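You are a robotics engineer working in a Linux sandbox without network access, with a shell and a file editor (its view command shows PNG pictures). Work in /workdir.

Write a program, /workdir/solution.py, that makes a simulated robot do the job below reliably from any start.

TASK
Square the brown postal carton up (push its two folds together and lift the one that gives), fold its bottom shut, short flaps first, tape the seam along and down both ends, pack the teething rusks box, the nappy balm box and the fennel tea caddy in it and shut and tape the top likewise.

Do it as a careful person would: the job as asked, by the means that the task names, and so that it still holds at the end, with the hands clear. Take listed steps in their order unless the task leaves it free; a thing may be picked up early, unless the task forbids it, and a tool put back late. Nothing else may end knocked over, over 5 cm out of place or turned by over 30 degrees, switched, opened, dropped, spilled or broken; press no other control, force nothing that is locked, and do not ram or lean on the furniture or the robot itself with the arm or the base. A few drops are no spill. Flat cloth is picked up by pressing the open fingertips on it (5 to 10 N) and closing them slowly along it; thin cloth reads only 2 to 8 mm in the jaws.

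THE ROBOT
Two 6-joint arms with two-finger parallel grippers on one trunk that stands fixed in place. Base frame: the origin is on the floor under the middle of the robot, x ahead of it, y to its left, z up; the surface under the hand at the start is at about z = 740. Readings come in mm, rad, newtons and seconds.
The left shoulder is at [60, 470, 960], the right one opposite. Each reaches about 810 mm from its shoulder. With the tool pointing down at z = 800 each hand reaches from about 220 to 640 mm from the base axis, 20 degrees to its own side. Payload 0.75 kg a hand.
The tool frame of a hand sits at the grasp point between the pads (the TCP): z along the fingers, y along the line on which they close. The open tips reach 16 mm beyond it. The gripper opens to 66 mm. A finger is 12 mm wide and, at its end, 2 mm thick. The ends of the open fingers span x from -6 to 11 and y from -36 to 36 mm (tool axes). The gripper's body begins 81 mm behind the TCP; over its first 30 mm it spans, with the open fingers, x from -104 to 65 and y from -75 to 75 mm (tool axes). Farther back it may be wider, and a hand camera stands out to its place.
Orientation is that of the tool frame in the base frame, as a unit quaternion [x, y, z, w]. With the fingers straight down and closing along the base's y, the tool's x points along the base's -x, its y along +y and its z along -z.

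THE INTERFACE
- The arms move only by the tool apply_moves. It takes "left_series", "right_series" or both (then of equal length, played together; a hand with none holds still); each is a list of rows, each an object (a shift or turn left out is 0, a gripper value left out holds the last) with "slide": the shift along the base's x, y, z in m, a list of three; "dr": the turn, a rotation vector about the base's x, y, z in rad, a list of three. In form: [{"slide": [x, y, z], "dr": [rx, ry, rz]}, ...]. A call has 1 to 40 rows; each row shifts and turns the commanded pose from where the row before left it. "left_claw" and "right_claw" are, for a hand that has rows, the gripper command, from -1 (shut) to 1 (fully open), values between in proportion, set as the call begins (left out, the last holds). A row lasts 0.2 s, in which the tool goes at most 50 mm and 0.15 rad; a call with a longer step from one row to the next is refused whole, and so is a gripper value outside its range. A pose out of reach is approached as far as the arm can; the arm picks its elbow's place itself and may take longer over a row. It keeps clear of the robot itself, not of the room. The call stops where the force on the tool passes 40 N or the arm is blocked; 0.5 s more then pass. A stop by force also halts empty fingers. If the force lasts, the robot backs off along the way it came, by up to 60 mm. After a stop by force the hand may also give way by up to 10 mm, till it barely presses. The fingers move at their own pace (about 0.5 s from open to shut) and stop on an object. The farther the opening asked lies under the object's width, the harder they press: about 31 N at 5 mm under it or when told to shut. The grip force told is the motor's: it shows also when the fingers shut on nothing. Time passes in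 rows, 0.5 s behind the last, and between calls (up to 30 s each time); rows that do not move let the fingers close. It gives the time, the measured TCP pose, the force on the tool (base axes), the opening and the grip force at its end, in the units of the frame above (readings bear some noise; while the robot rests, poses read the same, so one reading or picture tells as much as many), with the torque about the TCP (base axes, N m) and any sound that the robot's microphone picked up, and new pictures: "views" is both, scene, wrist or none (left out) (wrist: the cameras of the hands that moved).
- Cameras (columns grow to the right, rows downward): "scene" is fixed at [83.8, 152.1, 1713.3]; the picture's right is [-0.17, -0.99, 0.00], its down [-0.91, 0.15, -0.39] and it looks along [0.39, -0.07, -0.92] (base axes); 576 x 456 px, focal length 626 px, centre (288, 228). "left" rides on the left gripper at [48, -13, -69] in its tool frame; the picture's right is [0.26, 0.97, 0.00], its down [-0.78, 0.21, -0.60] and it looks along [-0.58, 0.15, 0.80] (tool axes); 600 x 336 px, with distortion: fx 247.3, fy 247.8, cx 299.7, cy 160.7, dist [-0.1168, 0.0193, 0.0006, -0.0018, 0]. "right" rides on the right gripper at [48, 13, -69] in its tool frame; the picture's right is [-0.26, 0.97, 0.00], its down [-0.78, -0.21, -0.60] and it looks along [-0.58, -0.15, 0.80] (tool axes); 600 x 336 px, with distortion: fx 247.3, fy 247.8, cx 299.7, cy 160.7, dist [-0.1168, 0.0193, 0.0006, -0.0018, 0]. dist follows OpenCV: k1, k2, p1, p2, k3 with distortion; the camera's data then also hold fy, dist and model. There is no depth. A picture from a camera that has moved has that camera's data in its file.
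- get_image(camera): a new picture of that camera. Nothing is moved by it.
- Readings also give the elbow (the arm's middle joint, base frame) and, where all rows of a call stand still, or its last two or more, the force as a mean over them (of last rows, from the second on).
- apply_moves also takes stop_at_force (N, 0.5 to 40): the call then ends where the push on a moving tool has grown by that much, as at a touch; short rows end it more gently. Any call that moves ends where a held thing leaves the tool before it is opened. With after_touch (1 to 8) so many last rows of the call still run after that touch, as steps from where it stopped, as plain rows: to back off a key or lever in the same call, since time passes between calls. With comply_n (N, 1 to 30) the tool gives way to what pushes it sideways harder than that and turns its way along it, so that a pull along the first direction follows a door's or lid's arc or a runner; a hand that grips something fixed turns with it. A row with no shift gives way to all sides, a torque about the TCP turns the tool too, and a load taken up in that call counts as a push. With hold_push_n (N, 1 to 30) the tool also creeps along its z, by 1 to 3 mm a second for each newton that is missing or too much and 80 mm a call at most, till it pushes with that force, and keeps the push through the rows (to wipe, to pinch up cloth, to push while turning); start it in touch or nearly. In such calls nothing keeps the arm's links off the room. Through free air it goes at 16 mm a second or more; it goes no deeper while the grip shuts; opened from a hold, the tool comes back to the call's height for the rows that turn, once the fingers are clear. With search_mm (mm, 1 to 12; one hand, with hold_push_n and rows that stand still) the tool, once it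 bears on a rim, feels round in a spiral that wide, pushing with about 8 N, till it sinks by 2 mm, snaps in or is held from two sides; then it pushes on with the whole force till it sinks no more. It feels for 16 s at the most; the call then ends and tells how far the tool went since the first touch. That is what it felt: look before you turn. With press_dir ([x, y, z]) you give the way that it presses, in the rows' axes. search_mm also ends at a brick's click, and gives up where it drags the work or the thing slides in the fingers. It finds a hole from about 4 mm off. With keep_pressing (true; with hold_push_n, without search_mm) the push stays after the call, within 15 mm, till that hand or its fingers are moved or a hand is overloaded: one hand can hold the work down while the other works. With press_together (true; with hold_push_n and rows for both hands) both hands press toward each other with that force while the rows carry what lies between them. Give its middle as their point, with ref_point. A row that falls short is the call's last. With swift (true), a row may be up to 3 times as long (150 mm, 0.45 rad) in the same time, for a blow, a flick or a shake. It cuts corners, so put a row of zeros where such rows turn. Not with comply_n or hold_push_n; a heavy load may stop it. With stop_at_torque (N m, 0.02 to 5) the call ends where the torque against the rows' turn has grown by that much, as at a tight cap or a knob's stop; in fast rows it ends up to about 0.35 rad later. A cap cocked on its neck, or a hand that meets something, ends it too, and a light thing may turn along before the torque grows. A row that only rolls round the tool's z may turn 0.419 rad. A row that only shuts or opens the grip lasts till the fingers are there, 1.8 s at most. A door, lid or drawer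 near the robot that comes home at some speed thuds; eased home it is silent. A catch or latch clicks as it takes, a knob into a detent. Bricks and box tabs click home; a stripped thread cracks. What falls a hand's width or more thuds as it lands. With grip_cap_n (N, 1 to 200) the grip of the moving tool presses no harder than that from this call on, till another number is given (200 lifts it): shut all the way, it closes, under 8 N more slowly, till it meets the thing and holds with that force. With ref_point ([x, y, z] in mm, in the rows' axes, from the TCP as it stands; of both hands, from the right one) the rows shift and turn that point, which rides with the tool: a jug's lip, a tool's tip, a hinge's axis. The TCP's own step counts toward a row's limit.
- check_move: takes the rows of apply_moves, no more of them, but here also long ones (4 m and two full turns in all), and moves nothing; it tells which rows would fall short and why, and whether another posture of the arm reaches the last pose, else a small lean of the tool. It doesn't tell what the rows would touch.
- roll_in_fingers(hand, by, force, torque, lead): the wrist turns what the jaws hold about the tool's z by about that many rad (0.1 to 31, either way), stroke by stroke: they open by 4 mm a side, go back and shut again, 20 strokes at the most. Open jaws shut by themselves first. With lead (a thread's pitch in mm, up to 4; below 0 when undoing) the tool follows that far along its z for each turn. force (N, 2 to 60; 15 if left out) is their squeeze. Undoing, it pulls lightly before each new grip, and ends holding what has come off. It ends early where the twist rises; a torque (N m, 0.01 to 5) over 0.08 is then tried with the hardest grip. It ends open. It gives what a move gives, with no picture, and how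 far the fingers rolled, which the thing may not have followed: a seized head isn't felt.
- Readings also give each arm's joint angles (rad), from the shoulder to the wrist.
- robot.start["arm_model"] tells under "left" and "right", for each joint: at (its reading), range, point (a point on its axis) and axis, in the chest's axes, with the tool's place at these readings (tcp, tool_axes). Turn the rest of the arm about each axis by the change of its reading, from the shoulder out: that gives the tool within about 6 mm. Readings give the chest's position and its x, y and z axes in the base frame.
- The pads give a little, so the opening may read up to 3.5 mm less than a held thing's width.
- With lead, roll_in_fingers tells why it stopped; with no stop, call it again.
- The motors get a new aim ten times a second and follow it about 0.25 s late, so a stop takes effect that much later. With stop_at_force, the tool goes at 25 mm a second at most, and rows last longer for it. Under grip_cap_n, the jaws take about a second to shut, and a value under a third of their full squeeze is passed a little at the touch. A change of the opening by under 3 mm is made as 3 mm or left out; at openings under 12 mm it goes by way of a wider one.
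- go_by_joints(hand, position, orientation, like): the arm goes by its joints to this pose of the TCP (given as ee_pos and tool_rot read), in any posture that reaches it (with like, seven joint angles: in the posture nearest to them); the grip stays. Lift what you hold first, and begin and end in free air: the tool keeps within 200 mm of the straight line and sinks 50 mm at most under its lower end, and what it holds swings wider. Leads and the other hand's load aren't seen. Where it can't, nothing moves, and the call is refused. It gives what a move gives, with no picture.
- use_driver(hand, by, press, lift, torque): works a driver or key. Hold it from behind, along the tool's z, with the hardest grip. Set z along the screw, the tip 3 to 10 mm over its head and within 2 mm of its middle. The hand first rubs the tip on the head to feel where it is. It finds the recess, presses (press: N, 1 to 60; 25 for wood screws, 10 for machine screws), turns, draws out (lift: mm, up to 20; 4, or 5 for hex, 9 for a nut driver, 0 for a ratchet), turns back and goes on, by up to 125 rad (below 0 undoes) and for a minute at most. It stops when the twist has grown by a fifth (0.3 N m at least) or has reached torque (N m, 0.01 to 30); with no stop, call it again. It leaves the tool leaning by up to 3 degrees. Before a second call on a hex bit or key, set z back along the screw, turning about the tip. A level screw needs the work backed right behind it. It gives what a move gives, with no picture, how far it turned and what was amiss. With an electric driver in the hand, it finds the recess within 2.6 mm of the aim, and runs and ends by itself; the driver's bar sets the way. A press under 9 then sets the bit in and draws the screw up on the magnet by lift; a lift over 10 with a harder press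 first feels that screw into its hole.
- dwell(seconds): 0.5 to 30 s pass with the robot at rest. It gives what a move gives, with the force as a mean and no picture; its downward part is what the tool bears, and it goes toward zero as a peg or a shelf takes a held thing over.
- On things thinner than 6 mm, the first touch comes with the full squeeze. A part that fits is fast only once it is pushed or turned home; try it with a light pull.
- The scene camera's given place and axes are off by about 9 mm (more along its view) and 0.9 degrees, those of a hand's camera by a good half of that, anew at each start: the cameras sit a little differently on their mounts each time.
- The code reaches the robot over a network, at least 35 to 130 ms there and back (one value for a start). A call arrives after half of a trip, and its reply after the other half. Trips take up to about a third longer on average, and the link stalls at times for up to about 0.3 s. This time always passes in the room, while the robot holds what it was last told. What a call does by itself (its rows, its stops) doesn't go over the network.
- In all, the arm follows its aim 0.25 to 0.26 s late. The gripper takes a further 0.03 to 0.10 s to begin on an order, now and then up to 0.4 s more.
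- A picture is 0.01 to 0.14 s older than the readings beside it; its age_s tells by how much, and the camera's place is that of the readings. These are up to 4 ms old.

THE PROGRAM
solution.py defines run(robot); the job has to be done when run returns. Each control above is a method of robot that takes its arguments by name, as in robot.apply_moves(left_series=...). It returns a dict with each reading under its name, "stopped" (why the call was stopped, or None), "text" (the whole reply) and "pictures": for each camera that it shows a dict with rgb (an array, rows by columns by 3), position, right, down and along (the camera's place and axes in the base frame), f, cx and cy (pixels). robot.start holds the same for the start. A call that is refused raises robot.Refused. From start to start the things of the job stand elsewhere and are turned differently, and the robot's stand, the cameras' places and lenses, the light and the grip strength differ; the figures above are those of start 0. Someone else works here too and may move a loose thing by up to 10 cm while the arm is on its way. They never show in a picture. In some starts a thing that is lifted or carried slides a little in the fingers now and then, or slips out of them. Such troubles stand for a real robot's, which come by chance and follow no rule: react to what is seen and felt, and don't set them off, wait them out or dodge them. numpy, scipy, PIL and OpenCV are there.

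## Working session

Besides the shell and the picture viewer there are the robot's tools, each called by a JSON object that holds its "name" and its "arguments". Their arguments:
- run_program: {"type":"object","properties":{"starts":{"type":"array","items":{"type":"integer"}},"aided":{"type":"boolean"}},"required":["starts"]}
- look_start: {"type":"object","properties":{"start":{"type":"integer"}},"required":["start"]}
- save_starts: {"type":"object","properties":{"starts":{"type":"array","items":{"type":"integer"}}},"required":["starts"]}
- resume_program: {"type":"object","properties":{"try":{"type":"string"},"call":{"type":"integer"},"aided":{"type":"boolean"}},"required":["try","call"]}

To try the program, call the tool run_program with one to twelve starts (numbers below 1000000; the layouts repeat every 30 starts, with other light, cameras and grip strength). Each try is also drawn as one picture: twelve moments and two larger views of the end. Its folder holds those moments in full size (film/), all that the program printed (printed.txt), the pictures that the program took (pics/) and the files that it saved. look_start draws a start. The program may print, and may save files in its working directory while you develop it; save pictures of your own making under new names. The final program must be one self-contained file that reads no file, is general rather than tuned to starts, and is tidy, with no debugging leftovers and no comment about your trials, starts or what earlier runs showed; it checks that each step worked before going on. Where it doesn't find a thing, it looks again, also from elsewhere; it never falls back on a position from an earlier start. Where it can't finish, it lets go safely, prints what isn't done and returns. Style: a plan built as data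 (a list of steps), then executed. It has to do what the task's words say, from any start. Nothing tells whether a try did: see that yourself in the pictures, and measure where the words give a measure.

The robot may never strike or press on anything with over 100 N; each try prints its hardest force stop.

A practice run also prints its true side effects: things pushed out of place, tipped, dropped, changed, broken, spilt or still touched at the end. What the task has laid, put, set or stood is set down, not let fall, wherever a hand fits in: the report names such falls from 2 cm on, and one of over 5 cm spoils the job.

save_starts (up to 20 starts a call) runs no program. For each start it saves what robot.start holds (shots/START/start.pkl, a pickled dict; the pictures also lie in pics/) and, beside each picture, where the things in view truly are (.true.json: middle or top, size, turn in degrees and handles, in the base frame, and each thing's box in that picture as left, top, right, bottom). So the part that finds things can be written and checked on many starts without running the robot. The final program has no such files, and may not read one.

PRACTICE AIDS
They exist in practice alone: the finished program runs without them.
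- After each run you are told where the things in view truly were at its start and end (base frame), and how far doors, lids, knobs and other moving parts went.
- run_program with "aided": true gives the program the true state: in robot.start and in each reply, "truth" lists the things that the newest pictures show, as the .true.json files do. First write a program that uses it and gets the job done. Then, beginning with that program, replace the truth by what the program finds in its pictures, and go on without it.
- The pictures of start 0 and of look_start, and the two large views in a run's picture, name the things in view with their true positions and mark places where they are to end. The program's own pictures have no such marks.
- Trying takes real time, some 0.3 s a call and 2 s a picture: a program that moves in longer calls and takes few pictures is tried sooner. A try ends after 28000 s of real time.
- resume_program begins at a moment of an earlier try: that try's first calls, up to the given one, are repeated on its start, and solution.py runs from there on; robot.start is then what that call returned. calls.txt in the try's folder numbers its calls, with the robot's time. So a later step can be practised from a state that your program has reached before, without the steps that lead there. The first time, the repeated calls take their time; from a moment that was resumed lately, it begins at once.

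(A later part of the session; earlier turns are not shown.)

{"name": "resume_program", "arguments": {"try": "runs/036_start5", "call": 48, "aided": true}}

```text
start 5: the program crashed; ended at 216 s after 3 calls; force stops 0; side effects: none; picture: runs/039_start5/film.png
truly, at the start (base frame, mm): brown postal carton middle [446.0, 0.0, 742.0], turned -89.0 degrees; teething rusks box middle [556.0, 310.0, 779.0], turned -95.0 degrees; brown postal carton inside top [401.0, -1.0, 828.0], turned -89.0 degrees; nappy balm box middle [382.0, 325.0, 761.0], turned -91.0 degrees; fennel tea caddy middle [469.0, 317.0, 780.0], turned -95.0 degrees; brown postal carton front bottom flap middle [352.0, -2.0, 742.0], turned to 0.0 degrees (shut 90.0, open 0.0); brown postal carton left bottom flap middle [355.0, 33.0, 749.0], turned to 0.0 degrees (shut 90.0, open 0.0); brown postal carton back bottom flap middle [356.0, -172.0, 752.0], turned to 0.0 degrees (shut 90.0, open 0.0); brown postal carton left wall middle [445.0, 35.0, 749.0], turned to 2.0 degrees (shut 90.0, open 0.0); brown postal carton back wall middle [450.0, -170.0, 752.0], turned to 178.0 degrees (shut 90.0, open 0.0); brown postal carton left top flap middle [535.0, 38.0, 749.0], turned to 0.0 degrees (shut 90.0, open 0.0); brown postal carton front top flap middle [540.0, 3.0, 742.0], turned to 0.0 degrees (shut 90.0, open 0.0); brown postal carton back top flap middle [544.0, -167.0, 752.0], turned to 0.0 degrees (shut 90.0, open 0.0); cream goods tray middle [471.0, 317.0, 747.0], turned -95.0 degrees
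truly, at the end (base frame, mm): brown postal carton middle [427.0, -78.0, 876.0], turned -1.0 degrees; teething rusks box middle [556.0, 310.0, 779.0], turned -95.0 degrees; brown postal carton inside top [428.0, 8.0, 921.0], turned -1.0 degrees; nappy balm box middle [382.0, 325.0, 761.0], turned -91.0 degrees; fennel tea caddy middle [469.0, 317.0, 780.0], turned -95.0 degrees; brown postal carton back bottom flap middle [437.0, 100.0, 970.0], turned to -6.6 degrees (shut 90.0, open 0.0); brown postal carton front bottom flap middle [426.0, -93.0, 968.0], turned to -19.7 degrees (shut 90.0, open 0.0); brown postal carton left bottom flap middle [345.0, 8.0, 948.0], turned to 54.7 degrees (shut 90.0, open 0.0); brown postal carton right bottom flap middle [520.0, 9.0, 950.0], turned to 51.3 degrees (shut 90.0, open 0.0); brown postal carton back wall middle [437.0, 95.0, 876.0], turned to 92.7 degrees (shut 90.0, open 0.0); brown postal carton left wall middle [310.0, 10.0, 876.0], turned to 87.3 degrees (shut 90.0, open 0.0); brown postal carton right wall middle [553.0, 7.0, 876.0], turned to 87.3 degrees (shut 90.0, open 0.0); brown postal carton back top flap middle [437.0, 94.0, 783.0], turned to 1.5 degrees (shut 90.0, open 0.0); brown postal carton left top flap middle [310.0, 10.0, 787.0], turned to -0.0 degrees (shut 90.0, open 0.0); brown postal carton right top flap middle [553.0, 7.0, 787.0], turned to 0.0 degrees (shut 90.0, open 0.0); cream goods tray middle [471.0, 317.0, 747.0], turned -95.0 degrees
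truly, parts that move: brown postal carton front bottom flap turns from 90 (shut) to 0 (open) degrees: 0 at the start, -19.7 to 0 on the way, -19.7 at the end; brown postal carton left bottom flap turns from 90 (shut) to 0 (open) degrees: 0 at the start, 0 to 55.2 on the way, 54.7 at the end; brown postal carton back bottom flap turns from 90 (shut) to 0 (open) degrees: 0 at the start, -7.1 to 0.6 on the way, -6.6 at the end; brown postal carton left wall turns from 90 (shut) to 0 (open) degrees: 2 at the start, 2 to 88.2 on the way, 87.3 at the end; brown postal carton back wall turns from 90 (shut) to 0 (open) degrees: 178 at the start, 91.8 to 178 on the way, 92.7 at the end; brown postal carton left top flap turns from 90 (shut) to 0 (open) degrees: 0 at the start, 0 to 0 on the way, -0 at the end; brown postal carton front top flap turns from 90 (shut) to 0 (open) degrees: 0 at the start, 0 to 2 on the way, 0 at the end; brown postal carton back top flap turns from 90 (shut) to 0 (open) degrees: 0 at the start, -0.1 to 2.2 on the way, 1.5 at the end
Traceback (most recent call last):
  File "solution.py", line 271, in run
    spread(b); shorts(b); longs(b)
               ~~~~~~^^^
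  File "solution.py", line 247, in shorts
    b.go(left=[at(-150, 140, 130, tool(55, -10)), at(-120, 0, 85, tool(65, 0))], right=[at(90, 0, 100, tool(15, 25))], left_claw=-1, right_claw=-1, free='lr', tail=1)
    ~~~~^^^^^^^^^^^^^^^^^^^^^^^^^^^^^^^^^^^^^^^^^^^^^^^^^^^^^^^^^^^^^^^^^^^^^^^^^^^^^^^^^^^^^^^^^^^^^^^^^^^^^^^^^^^^^^^^^^^^^^^^^^^^^^^^^^^^^^^^^^^^^^^^^^^^^^^^^^^^^^
  File "solution.py", line 87, in go
    if q1 is None: log('!! reach', tag, h, p); raise RuntimeError('reach ' + tag)
                                               ^^^^^^^^^^^^^^^^^^^^^^^^^^^^^^^^^^
RuntimeError: reach
```

```bash
cd /workdir; dev/L | cut -c1-330; dev/S scene 12 4 0.8 60,40,500,420
```

```text
1 l [418 57 1071] e [-1.8 0.8 1.3] 0.7 F [-6 10 -3]
1 r [413 -142 1070] e [1.9 0.1 0.7] 0.3 F [-4 -8 -3]
2 l [432 148 974] e [7.2 13.4 -5.5] 2.7 F [6 -7 -1]
2 r [412 -232 978] e [5. -12.8 -1.3] 2.6 F [6 6 -1]
carton [430 5 891] yaw -4.3 up -v [0.9 11.5] th 88 bb:-7 bt:2 fb:-20 lb:55 rb:51
3 l [422 95 1066] e [-0.4 -0.9 -3.3] 0.6 F [1 0 -5]
3 r [409 -182 1070] e [-0.3 -0.4 1.1] 0.5 F [1 0 -6]
carton [432 8 876] yaw -0.7 up -v [0. -0.] th 87 bb:-7 fb:-20 lb:55 rb:51
!! reach right [517.9 0.9 1037.4]
```

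View /workdir/pics/a.png

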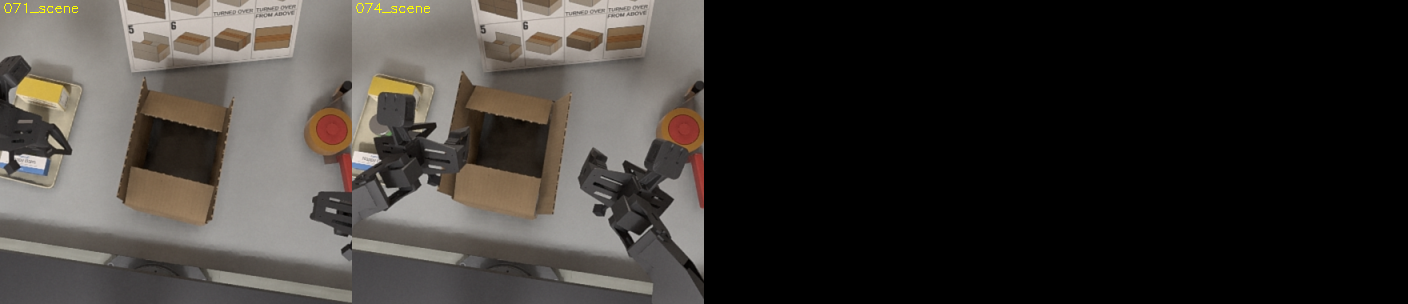

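```bash
cd /workdir; ls dev; cat dev/lib1.py
```

```text
L
S
build.sh
cfg.py
dry.py
e1.py
e2.py
e3.py
e4.py
e5.py
fitj.py
fitk.py
fo.py
gaps.py
geo.py
gun.py
lib0.py
lib1.py
m.py
plot.py
sheet.py
sq.py
st.py
import numpy as np, cv2, json, time, pickle
from scipy.spatial.transform import Rotation as Rot
np.set_printoptions(precision=1, suppress=True, linewidth=200)
A = lambda *v: np.array(v, float)
def unit(v):
    v = np.asarray(v, float); return v / np.linalg.norm(v)
def rot(axis, deg): return Rot.from_rotvec(unit(axis) * np.radians(deg)).as_matrix()
X, Y, Z = np.eye(3)
DOWN = np.diag([-1., 1., -1.])
def frame(z, y):
    z = unit(z); y = unit(np.asarray(y, float) - z * np.dot(y, z)); return np.column_stack([np.cross(y, z), y, z])
def framex(z, x):
    z = unit(z); x = unit(np.asarray(x, float) - z * np.dot(x, z)); return np.column_stack([x, np.cross(z, x), z])
def rv(R): return Rot.from_matrix(R).as_rotvec()
def RV(v): return Rot.from_rotvec(v).as_matrix()
def Ry(a): c, s = np.cos(a), np.sin(a); return np.array([[c, 0, s], [0, 1, 0], [-s, 0, c]])
def Rz(a): c, s = np.cos(a), np.sin(a); return np.array([[c, -s, 0], [s, c, 0], [0, 0, 1]])
sind = lambda a: np.sin(np.radians(a)); cosd = lambda a: np.cos(np.radians(a))
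SG = {'left': -1, 'right': 1}
LIM = np.array([[-3.05, 3.05], [-1.81, 1.22], [0.035, 3.1], [-3.05, 3.05], [-1.83, 2.19], [-3.05, 3.05]])
def fk(h, q, full=False):
    s = SG[h]; S = A(60, -470 * s, 960); R1 = Rz(s * q[0])
    E = S + R1 @ Ry(q[1]) @ A(59.55, 0, 300); R3 = R1 @ Ry(q[1] + q[2]); W = E + R3 @ A(0, 0, 300)
    R4 = R3 @ Rz(s * q[3]); R = R4 @ Ry(q[4]) @ Rz(s * q[5]); p = W + R @ A(0, 0, 199.7)
    if not full: return p, R
    ax = [s * Z, R1[:, 1], R1[:, 1], s * R3[:, 2], R4[:, 1], s * R[:, 2]]; pt = [S, S, E, W, W, W]
    J = np.array([np.r_[np.cross(a, p - o) / 1000, a] for a, o in zip(ax, pt)]).T
    return p, R, J, E, W
def ik(h, p, R, near=None):
    s = SG[h]; d = np.asarray(p) - R @ A(0, 0, 199.7) - A(60, -470 * s, 960)
    q1 = np.arctan2(d[1], d[0]); r = np.hypot(d[0], d[1]); D = np.hypot(r, d[2]); a, b = 305.85, 300.
    c = (D * D - a * a - b * b) / (2 * a * b)
    if abs(c) > 1: return None
    e = np.arccos(c); t = np.arctan2(r, d[2]) - np.arctan2(b * np.sin(e), a + b * c)
    q2 = t - 0.196; q3 = e + 0.196
    M = (Rz(q1) @ Ry(q2 + q3)).T @ R
    q5 = np.arccos(np.clip(M[2, 2], -1, 1)); q4 = np.arctan2(M[1, 2], M[0, 2]); q6 = np.arctan2(M[2, 1], -M[2, 0])
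    sols = [A(s * q1, q2, q3, s * q4, q5, s * q6), A(s * q1, q2, q3, s * (q4 + np.pi), -q5, s * (q6 + np.pi))]
    ref = np.zeros(6) if near is None else near
    for q in sols: q[[3, 5]] = ref[[3, 5]] + (q[[3, 5]] - ref[[3, 5]] + np.pi) % (2 * np.pi) - np.pi
    return min(sols, key=lambda q: np.abs(q - ref)[3:].sum())
LOG = []
def log(*a):
    with open('log.txt', 'a') as f: f.write(' '.join(' '.join(str(x) for x in a).split()).replace('[ ', '[') + '\n')
LAG = np.radians([0.16, 0.55, 0.38, 0.17, 0.14, 0.15])
STIFF = A(80, 220, 180, 20, 40, 15)
def sag(h, q):
    p, R, J, E, W = fk(h, q, True); S = A(60, -470 * SG[h], 960)
    g = lambda c, o, j: np.cross(c - o, Z) @ J[3:, j] / 1000
    return np.radians([0, 1.1 * g(E, S, 1) + 1.2 * g(W, S, 1) + 0.5 * g(p, S, 1), 0.4 * g(W, E, 2) + 1.2 * g(p, E, 2), 2.2 * g(p, W, 3), 1.2 * g(p, W, 4), 0])
def load(h, q, F): return fk(h, q, True)[2][:3].T @ F / STIFF
class Bot:
    def __init__(s, robot):
        s.r = robot; s.last = robot.start; s.n = 0; s.cmd = {}; s.aim = {}; s.way = {}; s.F = {}; s.carry = {h: np.zeros(3) for h in SG}
        s.keep()
        for h in SG:
            s.cmd[h] = s.pose(h); s.way[h] = np.zeros(6); s.F[h] = np.zeros(3); s.aim[h] = s.servo(h, ik(h, *s.pose(h), s.q(h)))
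    def keep(s):
        with open('states.pkl', 'ab') as f: pickle.dump({k: v for k, v in s.last.items() if k not in ('pictures', 'text')}, f)
    def pose(s, h):
        return np.array(s.last[h + '_ee_pos'], float), Rot.from_quat(s.last[h + '_tool_rot']).as_matrix()
    def q(s, h): return np.delete(A(*s.last[h + '_joint angles']), 2)
    def servo(s, h, q): return fk(h, q + sag(h, q) + LAG * s.way[h] + load(h, q, s.carry[h]))
    def sync(s, h, gain=0.7):
        (p, R), (pc, Rc), (pa, Ra) = s.pose(h), s.cmd[h], s.aim[h]
        s.aim[h] = (pa + gain * (p - pc), RV(gain * rv(R @ Rc.T)) @ Ra)
    def go(s, left=None, right=None, v=30., w=0.11, tail=0, tag='', free='', fr=3., **kw):
        T = {h: t for h, t in (('left', left), ('right', right)) if t is not None}
        T = {h: (t if isinstance(t, list) else [t]) for h, t in T.items()}
        rows = {h: [] for h in T}; cm = {h: [] for h in T}; start = dict(s.cmd); Fs = dict(s.F)
        for k in range(max(len(t) for t in T.values())):
            d = {}; P0 = dict(s.cmd); F0 = dict(s.F)
            for h in T:
                p0, R0 = s.cmd[h]
                p1, R1, *F = T[h][min(k, len(T[h]) - 1)]; s.F[h] = np.array(F[0], float) if F else np.zeros(3)
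                p1 = p0 if p1 is None else np.array(p1, float); R1 = R0 if R1 is None else R1
                d[h] = (p1 - p0, rv(R1 @ R0.T)); s.cmd[h] = (p1, R1)
            n = int(np.ceil(max(max(np.linalg.norm(a) / v, np.linalg.norm(b) / w, np.linalg.norm(s.F[h] - F0[h]) / fr, 1) for h, (a, b) in d.items())))
            for h in T:
                cm[h] += [(P0[h][0] + d[h][0] * i / n, RV(d[h][1] * i / n) @ P0[h][1], F0[h] + (s.F[h] - F0[h]) * i / n) for i in range(1, n + 1)]
        for h in T:
            q = ik(h, *start[h], s.q(h)); bad = False
            if q is None: q = s.q(h)
            qt = q + load(h, q, Fs[h])
            for p, R, F in cm[h] + cm[h][-1:] * tail:
                q1 = ik(h, p, R, q)
                if q1 is None: log('!! reach', tag, h, p); raise RuntimeError('reach ' + tag)
                if not bad and ((q1 < LIM[:, 0]).any() or (q1 > LIM[:, 1]).any() or np.abs(q1 - q).max() > 0.5): log('!! joints', tag, h, p, np.degrees(q), np.degrees(q1)); bad = True
                q = q1; q1 = q + load(h, q, F); s.way[h] = np.clip(s.way[h] + (q1 - qt) / np.radians(0.15), -1, 1); qt = q1
                pa, Ra = s.servo(h, qt)
                dp, dr = pa - s.aim[h][0], rv(Ra @ s.aim[h][1].T)
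                dp = np.round(dp * min(1, 49 / (np.linalg.norm(dp) + 1e-9)), 1); dr = np.round(dr * min(1, 0.147 / (np.linalg.norm(dr) + 1e-9)), 3)
                s.aim[h] = (s.aim[h][0] + dp, RV(dr) @ s.aim[h][1])
                rows[h].append({'slide': list(np.round(dp / 1000, 4)), 'dr': list(dr)})
        n = len(rows[h]); views = kw.pop('views', None)
        for i in range(0, n, 40):
            k2 = dict(kw)
            if views and i + 40 >= n: k2['views'] = views
            if hasattr(type(s.r), 'dry'): s.r.dry(s, T, cm); s.n += 1; continue
            s.last = s.r.apply_moves(**{h + '_series': rows[h][i:i + 40] for h in T}, **k2); s.n += 1; s.keep()
            if s.last['stopped']: log('STOP', s.last['stopped']); break
        for k in s.last:
            if not any(w in k for w in ('left', 'right', 'chest', 'text', 'time_s', 'stopped', 'truth', 'pictures', 'stops')) or 'short' in k: log('  >>', k, s.last[k])
        for h in T:
            s.show(h, tag)
            if s.last['stopped']: s.aim[h] = s.cmd[h] = s.pose(h); s.F[h] = np.zeros(3)
            elif h[0] in free: s.sync(h)
        return s.last
    def show(s, h, tag=''):
        p, R = s.pose(h)
        if not getattr(s, 'quiet', 0): log(s.n, tag, h[0], p.round().astype(int), 'e', p - s.cmd[h][0], '%.1f' % np.degrees(np.linalg.norm(rv(R @ s.cmd[h][1].T))), 'F', A(*s.last[h + '_force']).round().astype(int), *(('w', s.last[h + '_grip_width'], 'q', np.degrees(s.q(h)).round().astype(int)) if getattr(s, 'more', 0) else ()))
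    def truth(s): return {t['name'].replace('brown postal carton', 'c'): t for t in s.last['truth']}
    def carton(s):
        T = s.truth(); P, Q, D, E = [], [], [], []
        for k, sg in (('c left wall', 0), ('c right wall', 0), ('c back wall', 1)):
            if k in T: s.th = 180 - T[k]['now'] if sg else T[k]['now']
        th = getattr(s, 'th', 90); d = A(cosd(th), 0, sind(th))
        mid = dict(front=-86.75 * d, back=86.75 * d, left=-121.75 * X, right=121.75 * X); ax = dict(front=-X, back=X, left=d, right=-d); s.flaps = {}
        for k, t in T.items():
            w = k.split()
            if k == 'c': P.append(mid['front']); Q.append(t['centre'])
            elif w[0] == 'c' and w[-1] == 'wall': P.append(mid[w[1]]); Q.append(t['centre'])
            elif w[0] == 'c' and w[-1] == 'flap':
                e = 1 if w[2] == 'top' else -1; s.flaps[w[1][0] + w[2][0]] = t['now']
                P.append(mid[w[1]] + e * Y * (47 if w[1] in ('left', 'right') else 50.5)); Q.append(t['pivot']); D.append(-e * ax[w[1]] * 60); E.append(A(*t['axis']) * 60)
        if len(P) < 2 or not D: return None
        P, Q = np.array(P), np.array(Q); R = Rot.align_vectors(np.r_[Q - Q.mean(0), E], np.r_[P - P.mean(0), D])[0].as_matrix()
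        return Q.mean(0) - R @ P.mean(0), R
    def state(s):
        c = s.carton()
        if c is None: return log('    carton unseen')
        G, R = c; k = np.argmax(np.abs(R[2])); up = R[:, k] * np.sign(R[2, k])
        log('    carton', G.round().astype(int), 'yaw %.1f' % np.degrees(np.arctan2(R[1, 0], R[0, 0])), 'up', '-+'[int(R[2, k] > 0)] + 'uvw'[k], np.degrees(up[:2]), 'th %.0f' % s.th, ' '.join('%s:%.0f' % kv for kv in sorted(s.flaps.items()) if abs(kv[1]) > 1.5))
def look(hand, eye, target, up=Z):
    sg = 1 if hand == 'right' else -1
    C = np.column_stack([A(-0.26 * sg, 0.97, 0), A(-0.78, -0.21 * sg, -0.6), A(-0.58, -0.15 * sg, 0.8)])
    u, _, vt = np.linalg.svd(C); C = u @ vt
    al = unit(np.asarray(target, float) - eye); dn = unit(-np.asarray(up, float) + al * np.dot(up, al))
    R = np.column_stack([np.cross(dn, al), dn, al]) @ C.T
    return np.asarray(eye, float) - R @ A(48, 13 * sg, -69), R
def tip(p, R, *F): return (np.asarray(p, float) - R @ A(0, 0, 16), R, *F)
```

```bash
cd /workdir; cat dev/sq.py dev/gun.py dev/st.py dev/fo.py dev/m.py; cat dev/build.sh dev/L dev/S
```

```text
def tipat(b, h): p, R = b.pose(h); return p + 16 * R[:, 2]
def lean(t, w): return framex(-Z * cosd(t) + w * sind(t), np.cross(Z, w) * np.sign(w[1]))
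def square(b, top=120):
    c = b.truth()['c']; C = A(*c['centre'][:2], 740); u = A(cosd(c['yaw']), sind(c['yaw']), 0); v = np.cross(Z, u)
    RL = lambda t: lean(t, u); RR = lambda t: lean(t, -u)
    Rl, Rr = RL(16), RR(22); L = C - 122 * u; P = C + 292 * u
    b.go(left=tip(L - 8 * u + 90 * Z, Rl), right=tip(P + 8 * u + 90 * Z, Rr), free='lr', tail=1)
    b.go(left=tip(L - 8 * u + 20 * Z, Rl), right=tip(P + 8 * u + 20 * Z, Rr), free='lr', v=15, tail=1)
    b.go(left=tip(L - 8 * u - 6 * Z, Rl), right=tip(P + 8 * u - 6 * Z, Rr), v=5, tail=2)
    zl, zr = [tipat(b, h)[2] - 740 for h in ('left', 'right')]
    pl = tipat(b, 'left'); pr = P + (zr + 7.5) * Z
    b.go(left=tip(pl, Rl, -8 * Z), right=tip(pr + 10 * u, Rr), v=4, tail=1)
    b.go(right=tip(pr + 6 * u, Rr), v=2, tail=1, free='r')
    b.go(right=tip(pr - 11 * u, Rr), v=2, tail=1)
    b.go(left=tip(pl, Rl, 2 * u - 10 * Z), right=tip(pr - 9 * u, Rr, -4 * u), v=2, fr=1, tail=1); b.state()
    pr = pr + u * ((tipat(b, 'right') - pr) @ u)
    arc = lambda th: pr + 170 * (u * (cosd(th) - 1) + Z * (sind(th) - sind(2)))
    b.go(left=[tip(pl, Rl, 3 * u - 10 * Z), tip(pl, Rl, 6 * u - 12 * Z)], right=[tip(arc(10), RR(28), -6 * u), tip(arc(10), RR(28), -13 * u)], v=5, tail=2); b.state()
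    for th, F, sh, tl, tr, dz in [(16, 10, 0, 16, 28, 0), (24, 6, 0, 16, 28, 0), (35, 4, 0, 16, 30, 0), (48, 3, 0, 16, 30, 1), (60, 3, 0, 16, 30, 2), (60, 3, 80, 16, 30, 2), (72, 2, 80, 30, 30, 3), (85, 2, 80, 40, 30, 4)]:
        d = unit((240 + 170 * cosd(th)) * u + 170 * sind(th) * Z)
        b.go(right=tip(arc(th) + sh * u - dz * Z, RR(tr), -F * d), left=tip(pl + sh * u + (0 if th < 55 else 7) * Z, RL(tl), F * u / 2 - (F * Z if th < 55 else 0)), v=6, views='scene' if th in (60, 85) else None, tag=str(th)); b.state()
    zt = tipat(b, 'right')[2] - arc(85)[2]
    b.go(left=[tip(pl + 60 * u + 15 * Z, RL(40)), tip(pl + 20 * u + 70 * Z, RL(45)), tip(pl - 80 * u + 200 * Z, RL(45))], v=15, free='l'); b.state()
    b.go(right=[tip(arc(th) + sh * u + (zt - dz) * Z, RR(30)) for th, dz in [(90, 5), (97, 5), (105, 4), (113, 3), (120, 1), (127, 0), (132, 0)]], v=6, tail=2); b.state()
    for k in range(2): b.r.dwell(seconds=30)
    b.go(right=[tip(arc(th) + sh * u + (zt - dz) * Z, RR(30)) for th, dz in [(125, 0), (115, 1), (105, 2), (97, 2), (91, 1)]], v=6); b.state()
    b.go(right=tip(arc(90) + (sh + 20) * u + 40 * Z, RR(30)), v=6, free='r', views='scene'); b.state()
def hands(G, R, half, tilt, F, yawl=0, yawr=0):
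    """G, R: clamp centre and frame (x = left-to-right axis, y = finger line)."""
    n, f = R[:, 0], R[:, 1]
    return tip(G - half * n, rot(f, tilt + yawl) @ frame(n, f), F * n), tip(G + half * n, rot(f, -tilt + yawr) @ frame(-n, -f), -F * n)
def both(b, W, **kw): return b.go(left=[w[0] for w in W], right=[w[1] for w in W], **kw)
def stand(b):
    T = b.truth(); c = T['c']; th = T['c left wall']['now']; u = A(cosd(c['yaw']), sind(c['yaw']), 0); v = np.cross(Z, u); R = np.column_stack([u, v, Z])
    G = A(*c['centre'][:2], 740) + 120 * (u * cosd(th) + Z * sind(th))
    both(b, [hands(G + 120 * Z, R, 165, 35, 0), hands(G, R, 140, 25, 0)], left_claw=.6, right_claw=.6, free='lr', tail=1)
    both(b, [hands(G, R, 124, 25, 0), hands(G, R, 124, 25, 12)], v=4, fr=1, tail=1); b.state()
    both(b, [hands(G + 30 * Z, R, 124, 20, 12), hands(G + 90 * Z, R, 124, 0, 12)], v=10, views='scene'); b.state()
    E = A(G[0], G[1], 740 + 136.5) + 35 * v; R2 = rot(u, -90) @ R
    both(b, [hands(G + 90 * Z + 35 * v * k / 6, rot(u, -15 * k) @ R, 124, 0, 12) for k in range(1, 7)], views='scene'); b.state()
    both(b, [hands(E + 20 * Z, R2, 124, 0, 12)], v=10); b.state()
    both(b, [hands(E - 2 * Z, R2, 124, 0, 12)], v=4); b.state()
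    both(b, [hands(E, R2, 124, 0, 0), hands(E, R2, 140, 0, 0)], v=5, fr=1); b.state()
    both(b, [hands(E + 40 * Z, R2, 165, 0, 0), hands(E + 180 * Z, R2, 200, 0, 0)], free='lr', views='scene'); b.state()
ROLLER = A(142.5, -51.5, 0); GRIP = A(-44, -17.5, 2); GRIP_R = rot(Y, -12) @ DOWN
def gunR(nose, pitch): return rot(np.cross(Z, nose), pitch) @ np.column_stack([nose, Z, np.cross(nose, Z)])
def gunat(p, Rg, *F): return (p + Rg @ (GRIP - ROLLER), Rg @ GRIP_R, *F)
def slerp(R0, R1, t): return RV(rv(R1 @ R0.T) * t) @ R0
def raise_path(p, Rg):
    R1 = gunR(Rg[:, 0], 70); W = []
    for t in np.linspace(0, 1, 13):
        R = slerp(Rg, R1, t); c = R[2, 2]
        W.append(gunat(A(p[0], p[1], 740 + 29 * c + 12 * np.sqrt(1 - c * c) + max(0, 0.6 - c) * 150) - Rg[:, 0] * 110 * t, R))
    return W
def pick_gun(b):
    g = b.truth()['red tape gun']; Rg = rot(Z, g['yaw']); p = A(*g['centre']) + Rg @ ROLLER
    b.go(right=gunat(p + 130 * Z, Rg), right_claw=.6, free='r', tail=1)
    b.go(right=gunat(p + 45 * Z, Rg), free='r', v=20, tail=1)
    b.go(right=gunat(p, Rg), v=10, tail=1)
    b.go(right=gunat(p, Rg), right_claw=-1, tail=4)
    W = raise_path(p, Rg)
    for k in (1, 5, 9): b.go(right=W[k:k + 4], v=12, w=.06, tail=1); gunerr(b)
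    return p, Rg
def gunerr(b):
    g = b.truth().get('red tape gun'); p, R = b.pose('right'); Rg = R @ GRIP_R.T
    if g: log('   gun', Rg.T @ (A(*g['centre']) - p) + GRIP, 'h', Rg.T @ (A(*g['handles'][0]) - p) + GRIP - A(-93.7, -17.5, 0), g['yaw'], g['tilt'], g['foot_top_z'], 'w', b.last['right_grip_width'], [(k, t['centre']) for k, t in b.truth().items() if 'tape' in k and 'gun' not in k])
def pinch(G, Rc, s, al=10, h=58, depth=14, back=0):
    R = Rc @ rot(X, -al) @ frame(Y, -X)
    return G + Rc @ A(122 * s, -133 + depth, h) - back * R[:, 2], R
def stand(b, E=A(355, -20, 0), E2=A(420, -50, 0)):
    G, R = b.carton(); G = G + 58 * cosd(b.th) * R[:, 0]; b.state()
    two = lambda W, **kw: b.go(left=[pinch(*w[:2], -1, back=w[2]) for w in W], right=[pinch(*w[:2], 1, back=w[2]) for w in W], **kw)
    two([(G + 120 * Z, R, 60), (G + 10 * Z, R, 60)], left_claw=.3, right_claw=.3, free='lr', tail=1)
    two([(G, R, 45)], free='lr', tail=1, v=10)
    two([(G, R, 0)], v=8, tail=1, views='both'); b.state()
    two([(G, R, 0)], left_claw=-1, right_claw=-1, tail=4, free=''); b.state()
    def mid(t):
        a = 90 * t; P = G + (E - G) * t; P[2] = 740 + 136.5 * sind(a) + 88.5 * cosd(a) + 20
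        return P, slerp(R, rot(Z, -90), t) @ rot(X, -a), 0
    two([mid(t) for t in np.linspace(0, .5, 5)], v=12, w=.06, tail=1, views='scene'); b.state()
    two([mid(t) for t in np.linspace(.6, 1, 5)], v=12, w=.06, tail=1, views='scene'); b.state()
    P, R1, _ = mid(1); P = P - 17 * Z
    two([(P, R1, 0)], v=4, tail=1); b.state()
    b.go(right=pinch(P, R1, 1), right_claw=.2, tail=3); b.state()
    b.go(right=[pinch(P, R1, 1, back=45), (A(330, -330, 1060), DOWN)], v=15, tail=1, views='scene'); b.state()
    for t0 in (0, .5):
        b.go(left=[pinch(P + (E2 - E) * min(1, 2 * t), rot(Z, 90 * t) @ R1, -1) for t in t0 + np.linspace(.1, .5, 5)], v=10, w=.06, tail=1, views='scene'); b.state()
    b.go(left=(None, None), left_claw=.2, tail=3); b.state()
    b.go(left=[pinch(P + E2 - E, rot(Z, 90) @ R1, -1, back=45), (A(300, 300, 1060), DOWN)], v=15, tail=1, views='scene'); b.state()
def upright(b, ref=X):
    G, R = b.carton(); n = unit(R[:, 0] * A(1, 1, 0)); n = n * np.sign(n @ ref); return G, np.column_stack([n, np.cross(Z, n), Z])
def tool(fw, left, roll=0): return framex(A(np.tan(np.radians(fw)), np.tan(np.radians(left)), -1), -X) @ rot(Z, roll)
def site(b):
    G, K = upright(b); H = G + 47 * Z
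    return lambda n, l, z, R, *F: tip(H + K @ A(n, l, z), K @ R, *[K @ A(*f) for f in F])
def spread(b):
    at = site(b); two = lambda W, **kw: b.go(left=[at(n, l, z, tool(45, -t), (0, F, 0)) for n, l, z, t, F in W], right=[at(n, -l, z, tool(45, t), (0, -F, 0)) for n, l, z, t, F in W], **kw)
    two([(0, 97, 135, 10, 0)], left_claw=1, right_claw=1, free='lr', tail=1)
    two([(0, 97, 68, 10, 0), (0, 122, 68, 14, 0), (0, 150, 60, 20, 4), (0, 172, 45, 25, 5)], v=10, tail=1); b.state()
    two([(0, 145, 62, 20, 0), (0, 135, 135, 20, 0)], v=15, tail=1, views='scene'); b.state()
def shorts(b, top=152):
    at = site(b)
    def far(a, r=70): return at(121.75 - r * sind(a) + 6 * max(0, cosd(a)), 0, r * cosd(a) + 2, tool(np.interp(a, [90, 152], [15, 25]), np.interp(a, [20, 45, 70, 90], [35, 15, 8, 0])))
    def near(a, r=62): a = min(a, 94); return at(-121.75 + r * sind(a) - 5 * cosd(a), 0, r * cosd(a) + 6, tool(65, 0))
    two = lambda As, **kw: b.go(left=[near(a) for a in As], right=[far(a) for a in As], **kw)
    b.go(left=[at(-150, 140, 130, tool(55, -10)), at(-120, 0, 85, tool(65, 0))], right=[at(90, 0, 100, tool(15, 25))], left_claw=-1, right_claw=-1, free='lr', tail=1)
    two([35], v=10, tail=1, free='lr')
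    two([50, 70], v=6, tail=1, views='scene'); b.state()
    two([82, 94], v=6, tail=1, views='scene'); b.state()
    b.go(left=(*near(94), -10 * Z), tail=1); b.state()
    b.go(right=[far(a) for a in np.linspace(105, top, 5)], v=6, tail=1, views='scene'); b.state()
    b.r.dwell(seconds=10)
    b.go(right=[far(a) for a in np.linspace(140, 70, 6)] + [at(40, -60, 130, tool(20, 40))], v=12, tail=1, views='scene'); b.state()
def longs(b):
    at = site(b)
    def right(a, r=72): return at(-20, -(86.75 - r * sind(a) + 5 * cosd(a)), r * cosd(a) + 6, tool(0, 45))
    def left(a, r=60): return at(-65, 86.75 - r * sind(a) - 34, r * cosd(a) + 8, tool(65, 0))
    b.go(right=[at(-20, -180, 120, tool(0, 45)), at(-20, -170, 55, tool(0, 45))], tail=1, free='r')
    for As in ([-30, -10, 10], [30, 50]):
        b.go(right=[right(a) for a in As], v=6, tail=1, views='scene'); b.state()
    b.go(left=[at(-62, 0, 10, tool(65, 0)), at(-150, 10, 45, tool(65, 0)), at(-150, 100, 55, tool(65, 0))], v=15, tail=1, free='l', views='scene'); b.state()
    b.go(left=[at(-150, 100, 55, tool(65, 0)), at(-65, 100, 55, tool(65, 0))], left_claw=1, v=10, tail=1); b.state()
    b.go(right=[right(70), right(90, 55)], v=6, tail=1); b.go(right=(*right(90, 55), -10 * Z), tail=1); b.state()
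    for As in ([-20, 0, 20], [40, 60]):
        b.go(left=[left(a) for a in As], v=6, tail=1, views='scene'); b.state()
    b.go(left=[left(75, 56), left(90, 53)], v=6, tail=1); b.go(left=(*left(90, 53), -10 * Z), tail=1); b.state()
    b.go(right=[at(10, -60, 60, tool(0, 45)), (A(380, -330, 1000), DOWN)], right_claw=1, tail=1, views='scene', free='r'); b.state()
def run(robot):
    b = Bot(robot)
    spread(b); shorts(b); longs(b)
#!/bin/bash
cd /workdir/dev; cat "$@" > ../solution.py; python3 -m py_compile ../solution.py
cat $(ls -d /workdir/runs/* | tail -${2:-1} | head -1)/log.txt | tail -n +${1:-1}
#!/bin/bash
# sheet of the last N pictures of a camera in the latest run: S cam N cols scale [crop]
cd /workdir; P=$(ls -d runs/* | tail -1)/pics; python3 dev/sheet.py a ${3:-4} ${4:-0.9} $(ls $P/*$1.png | tail -$2 | sed "s/\$/${5:+@$5}/")
```

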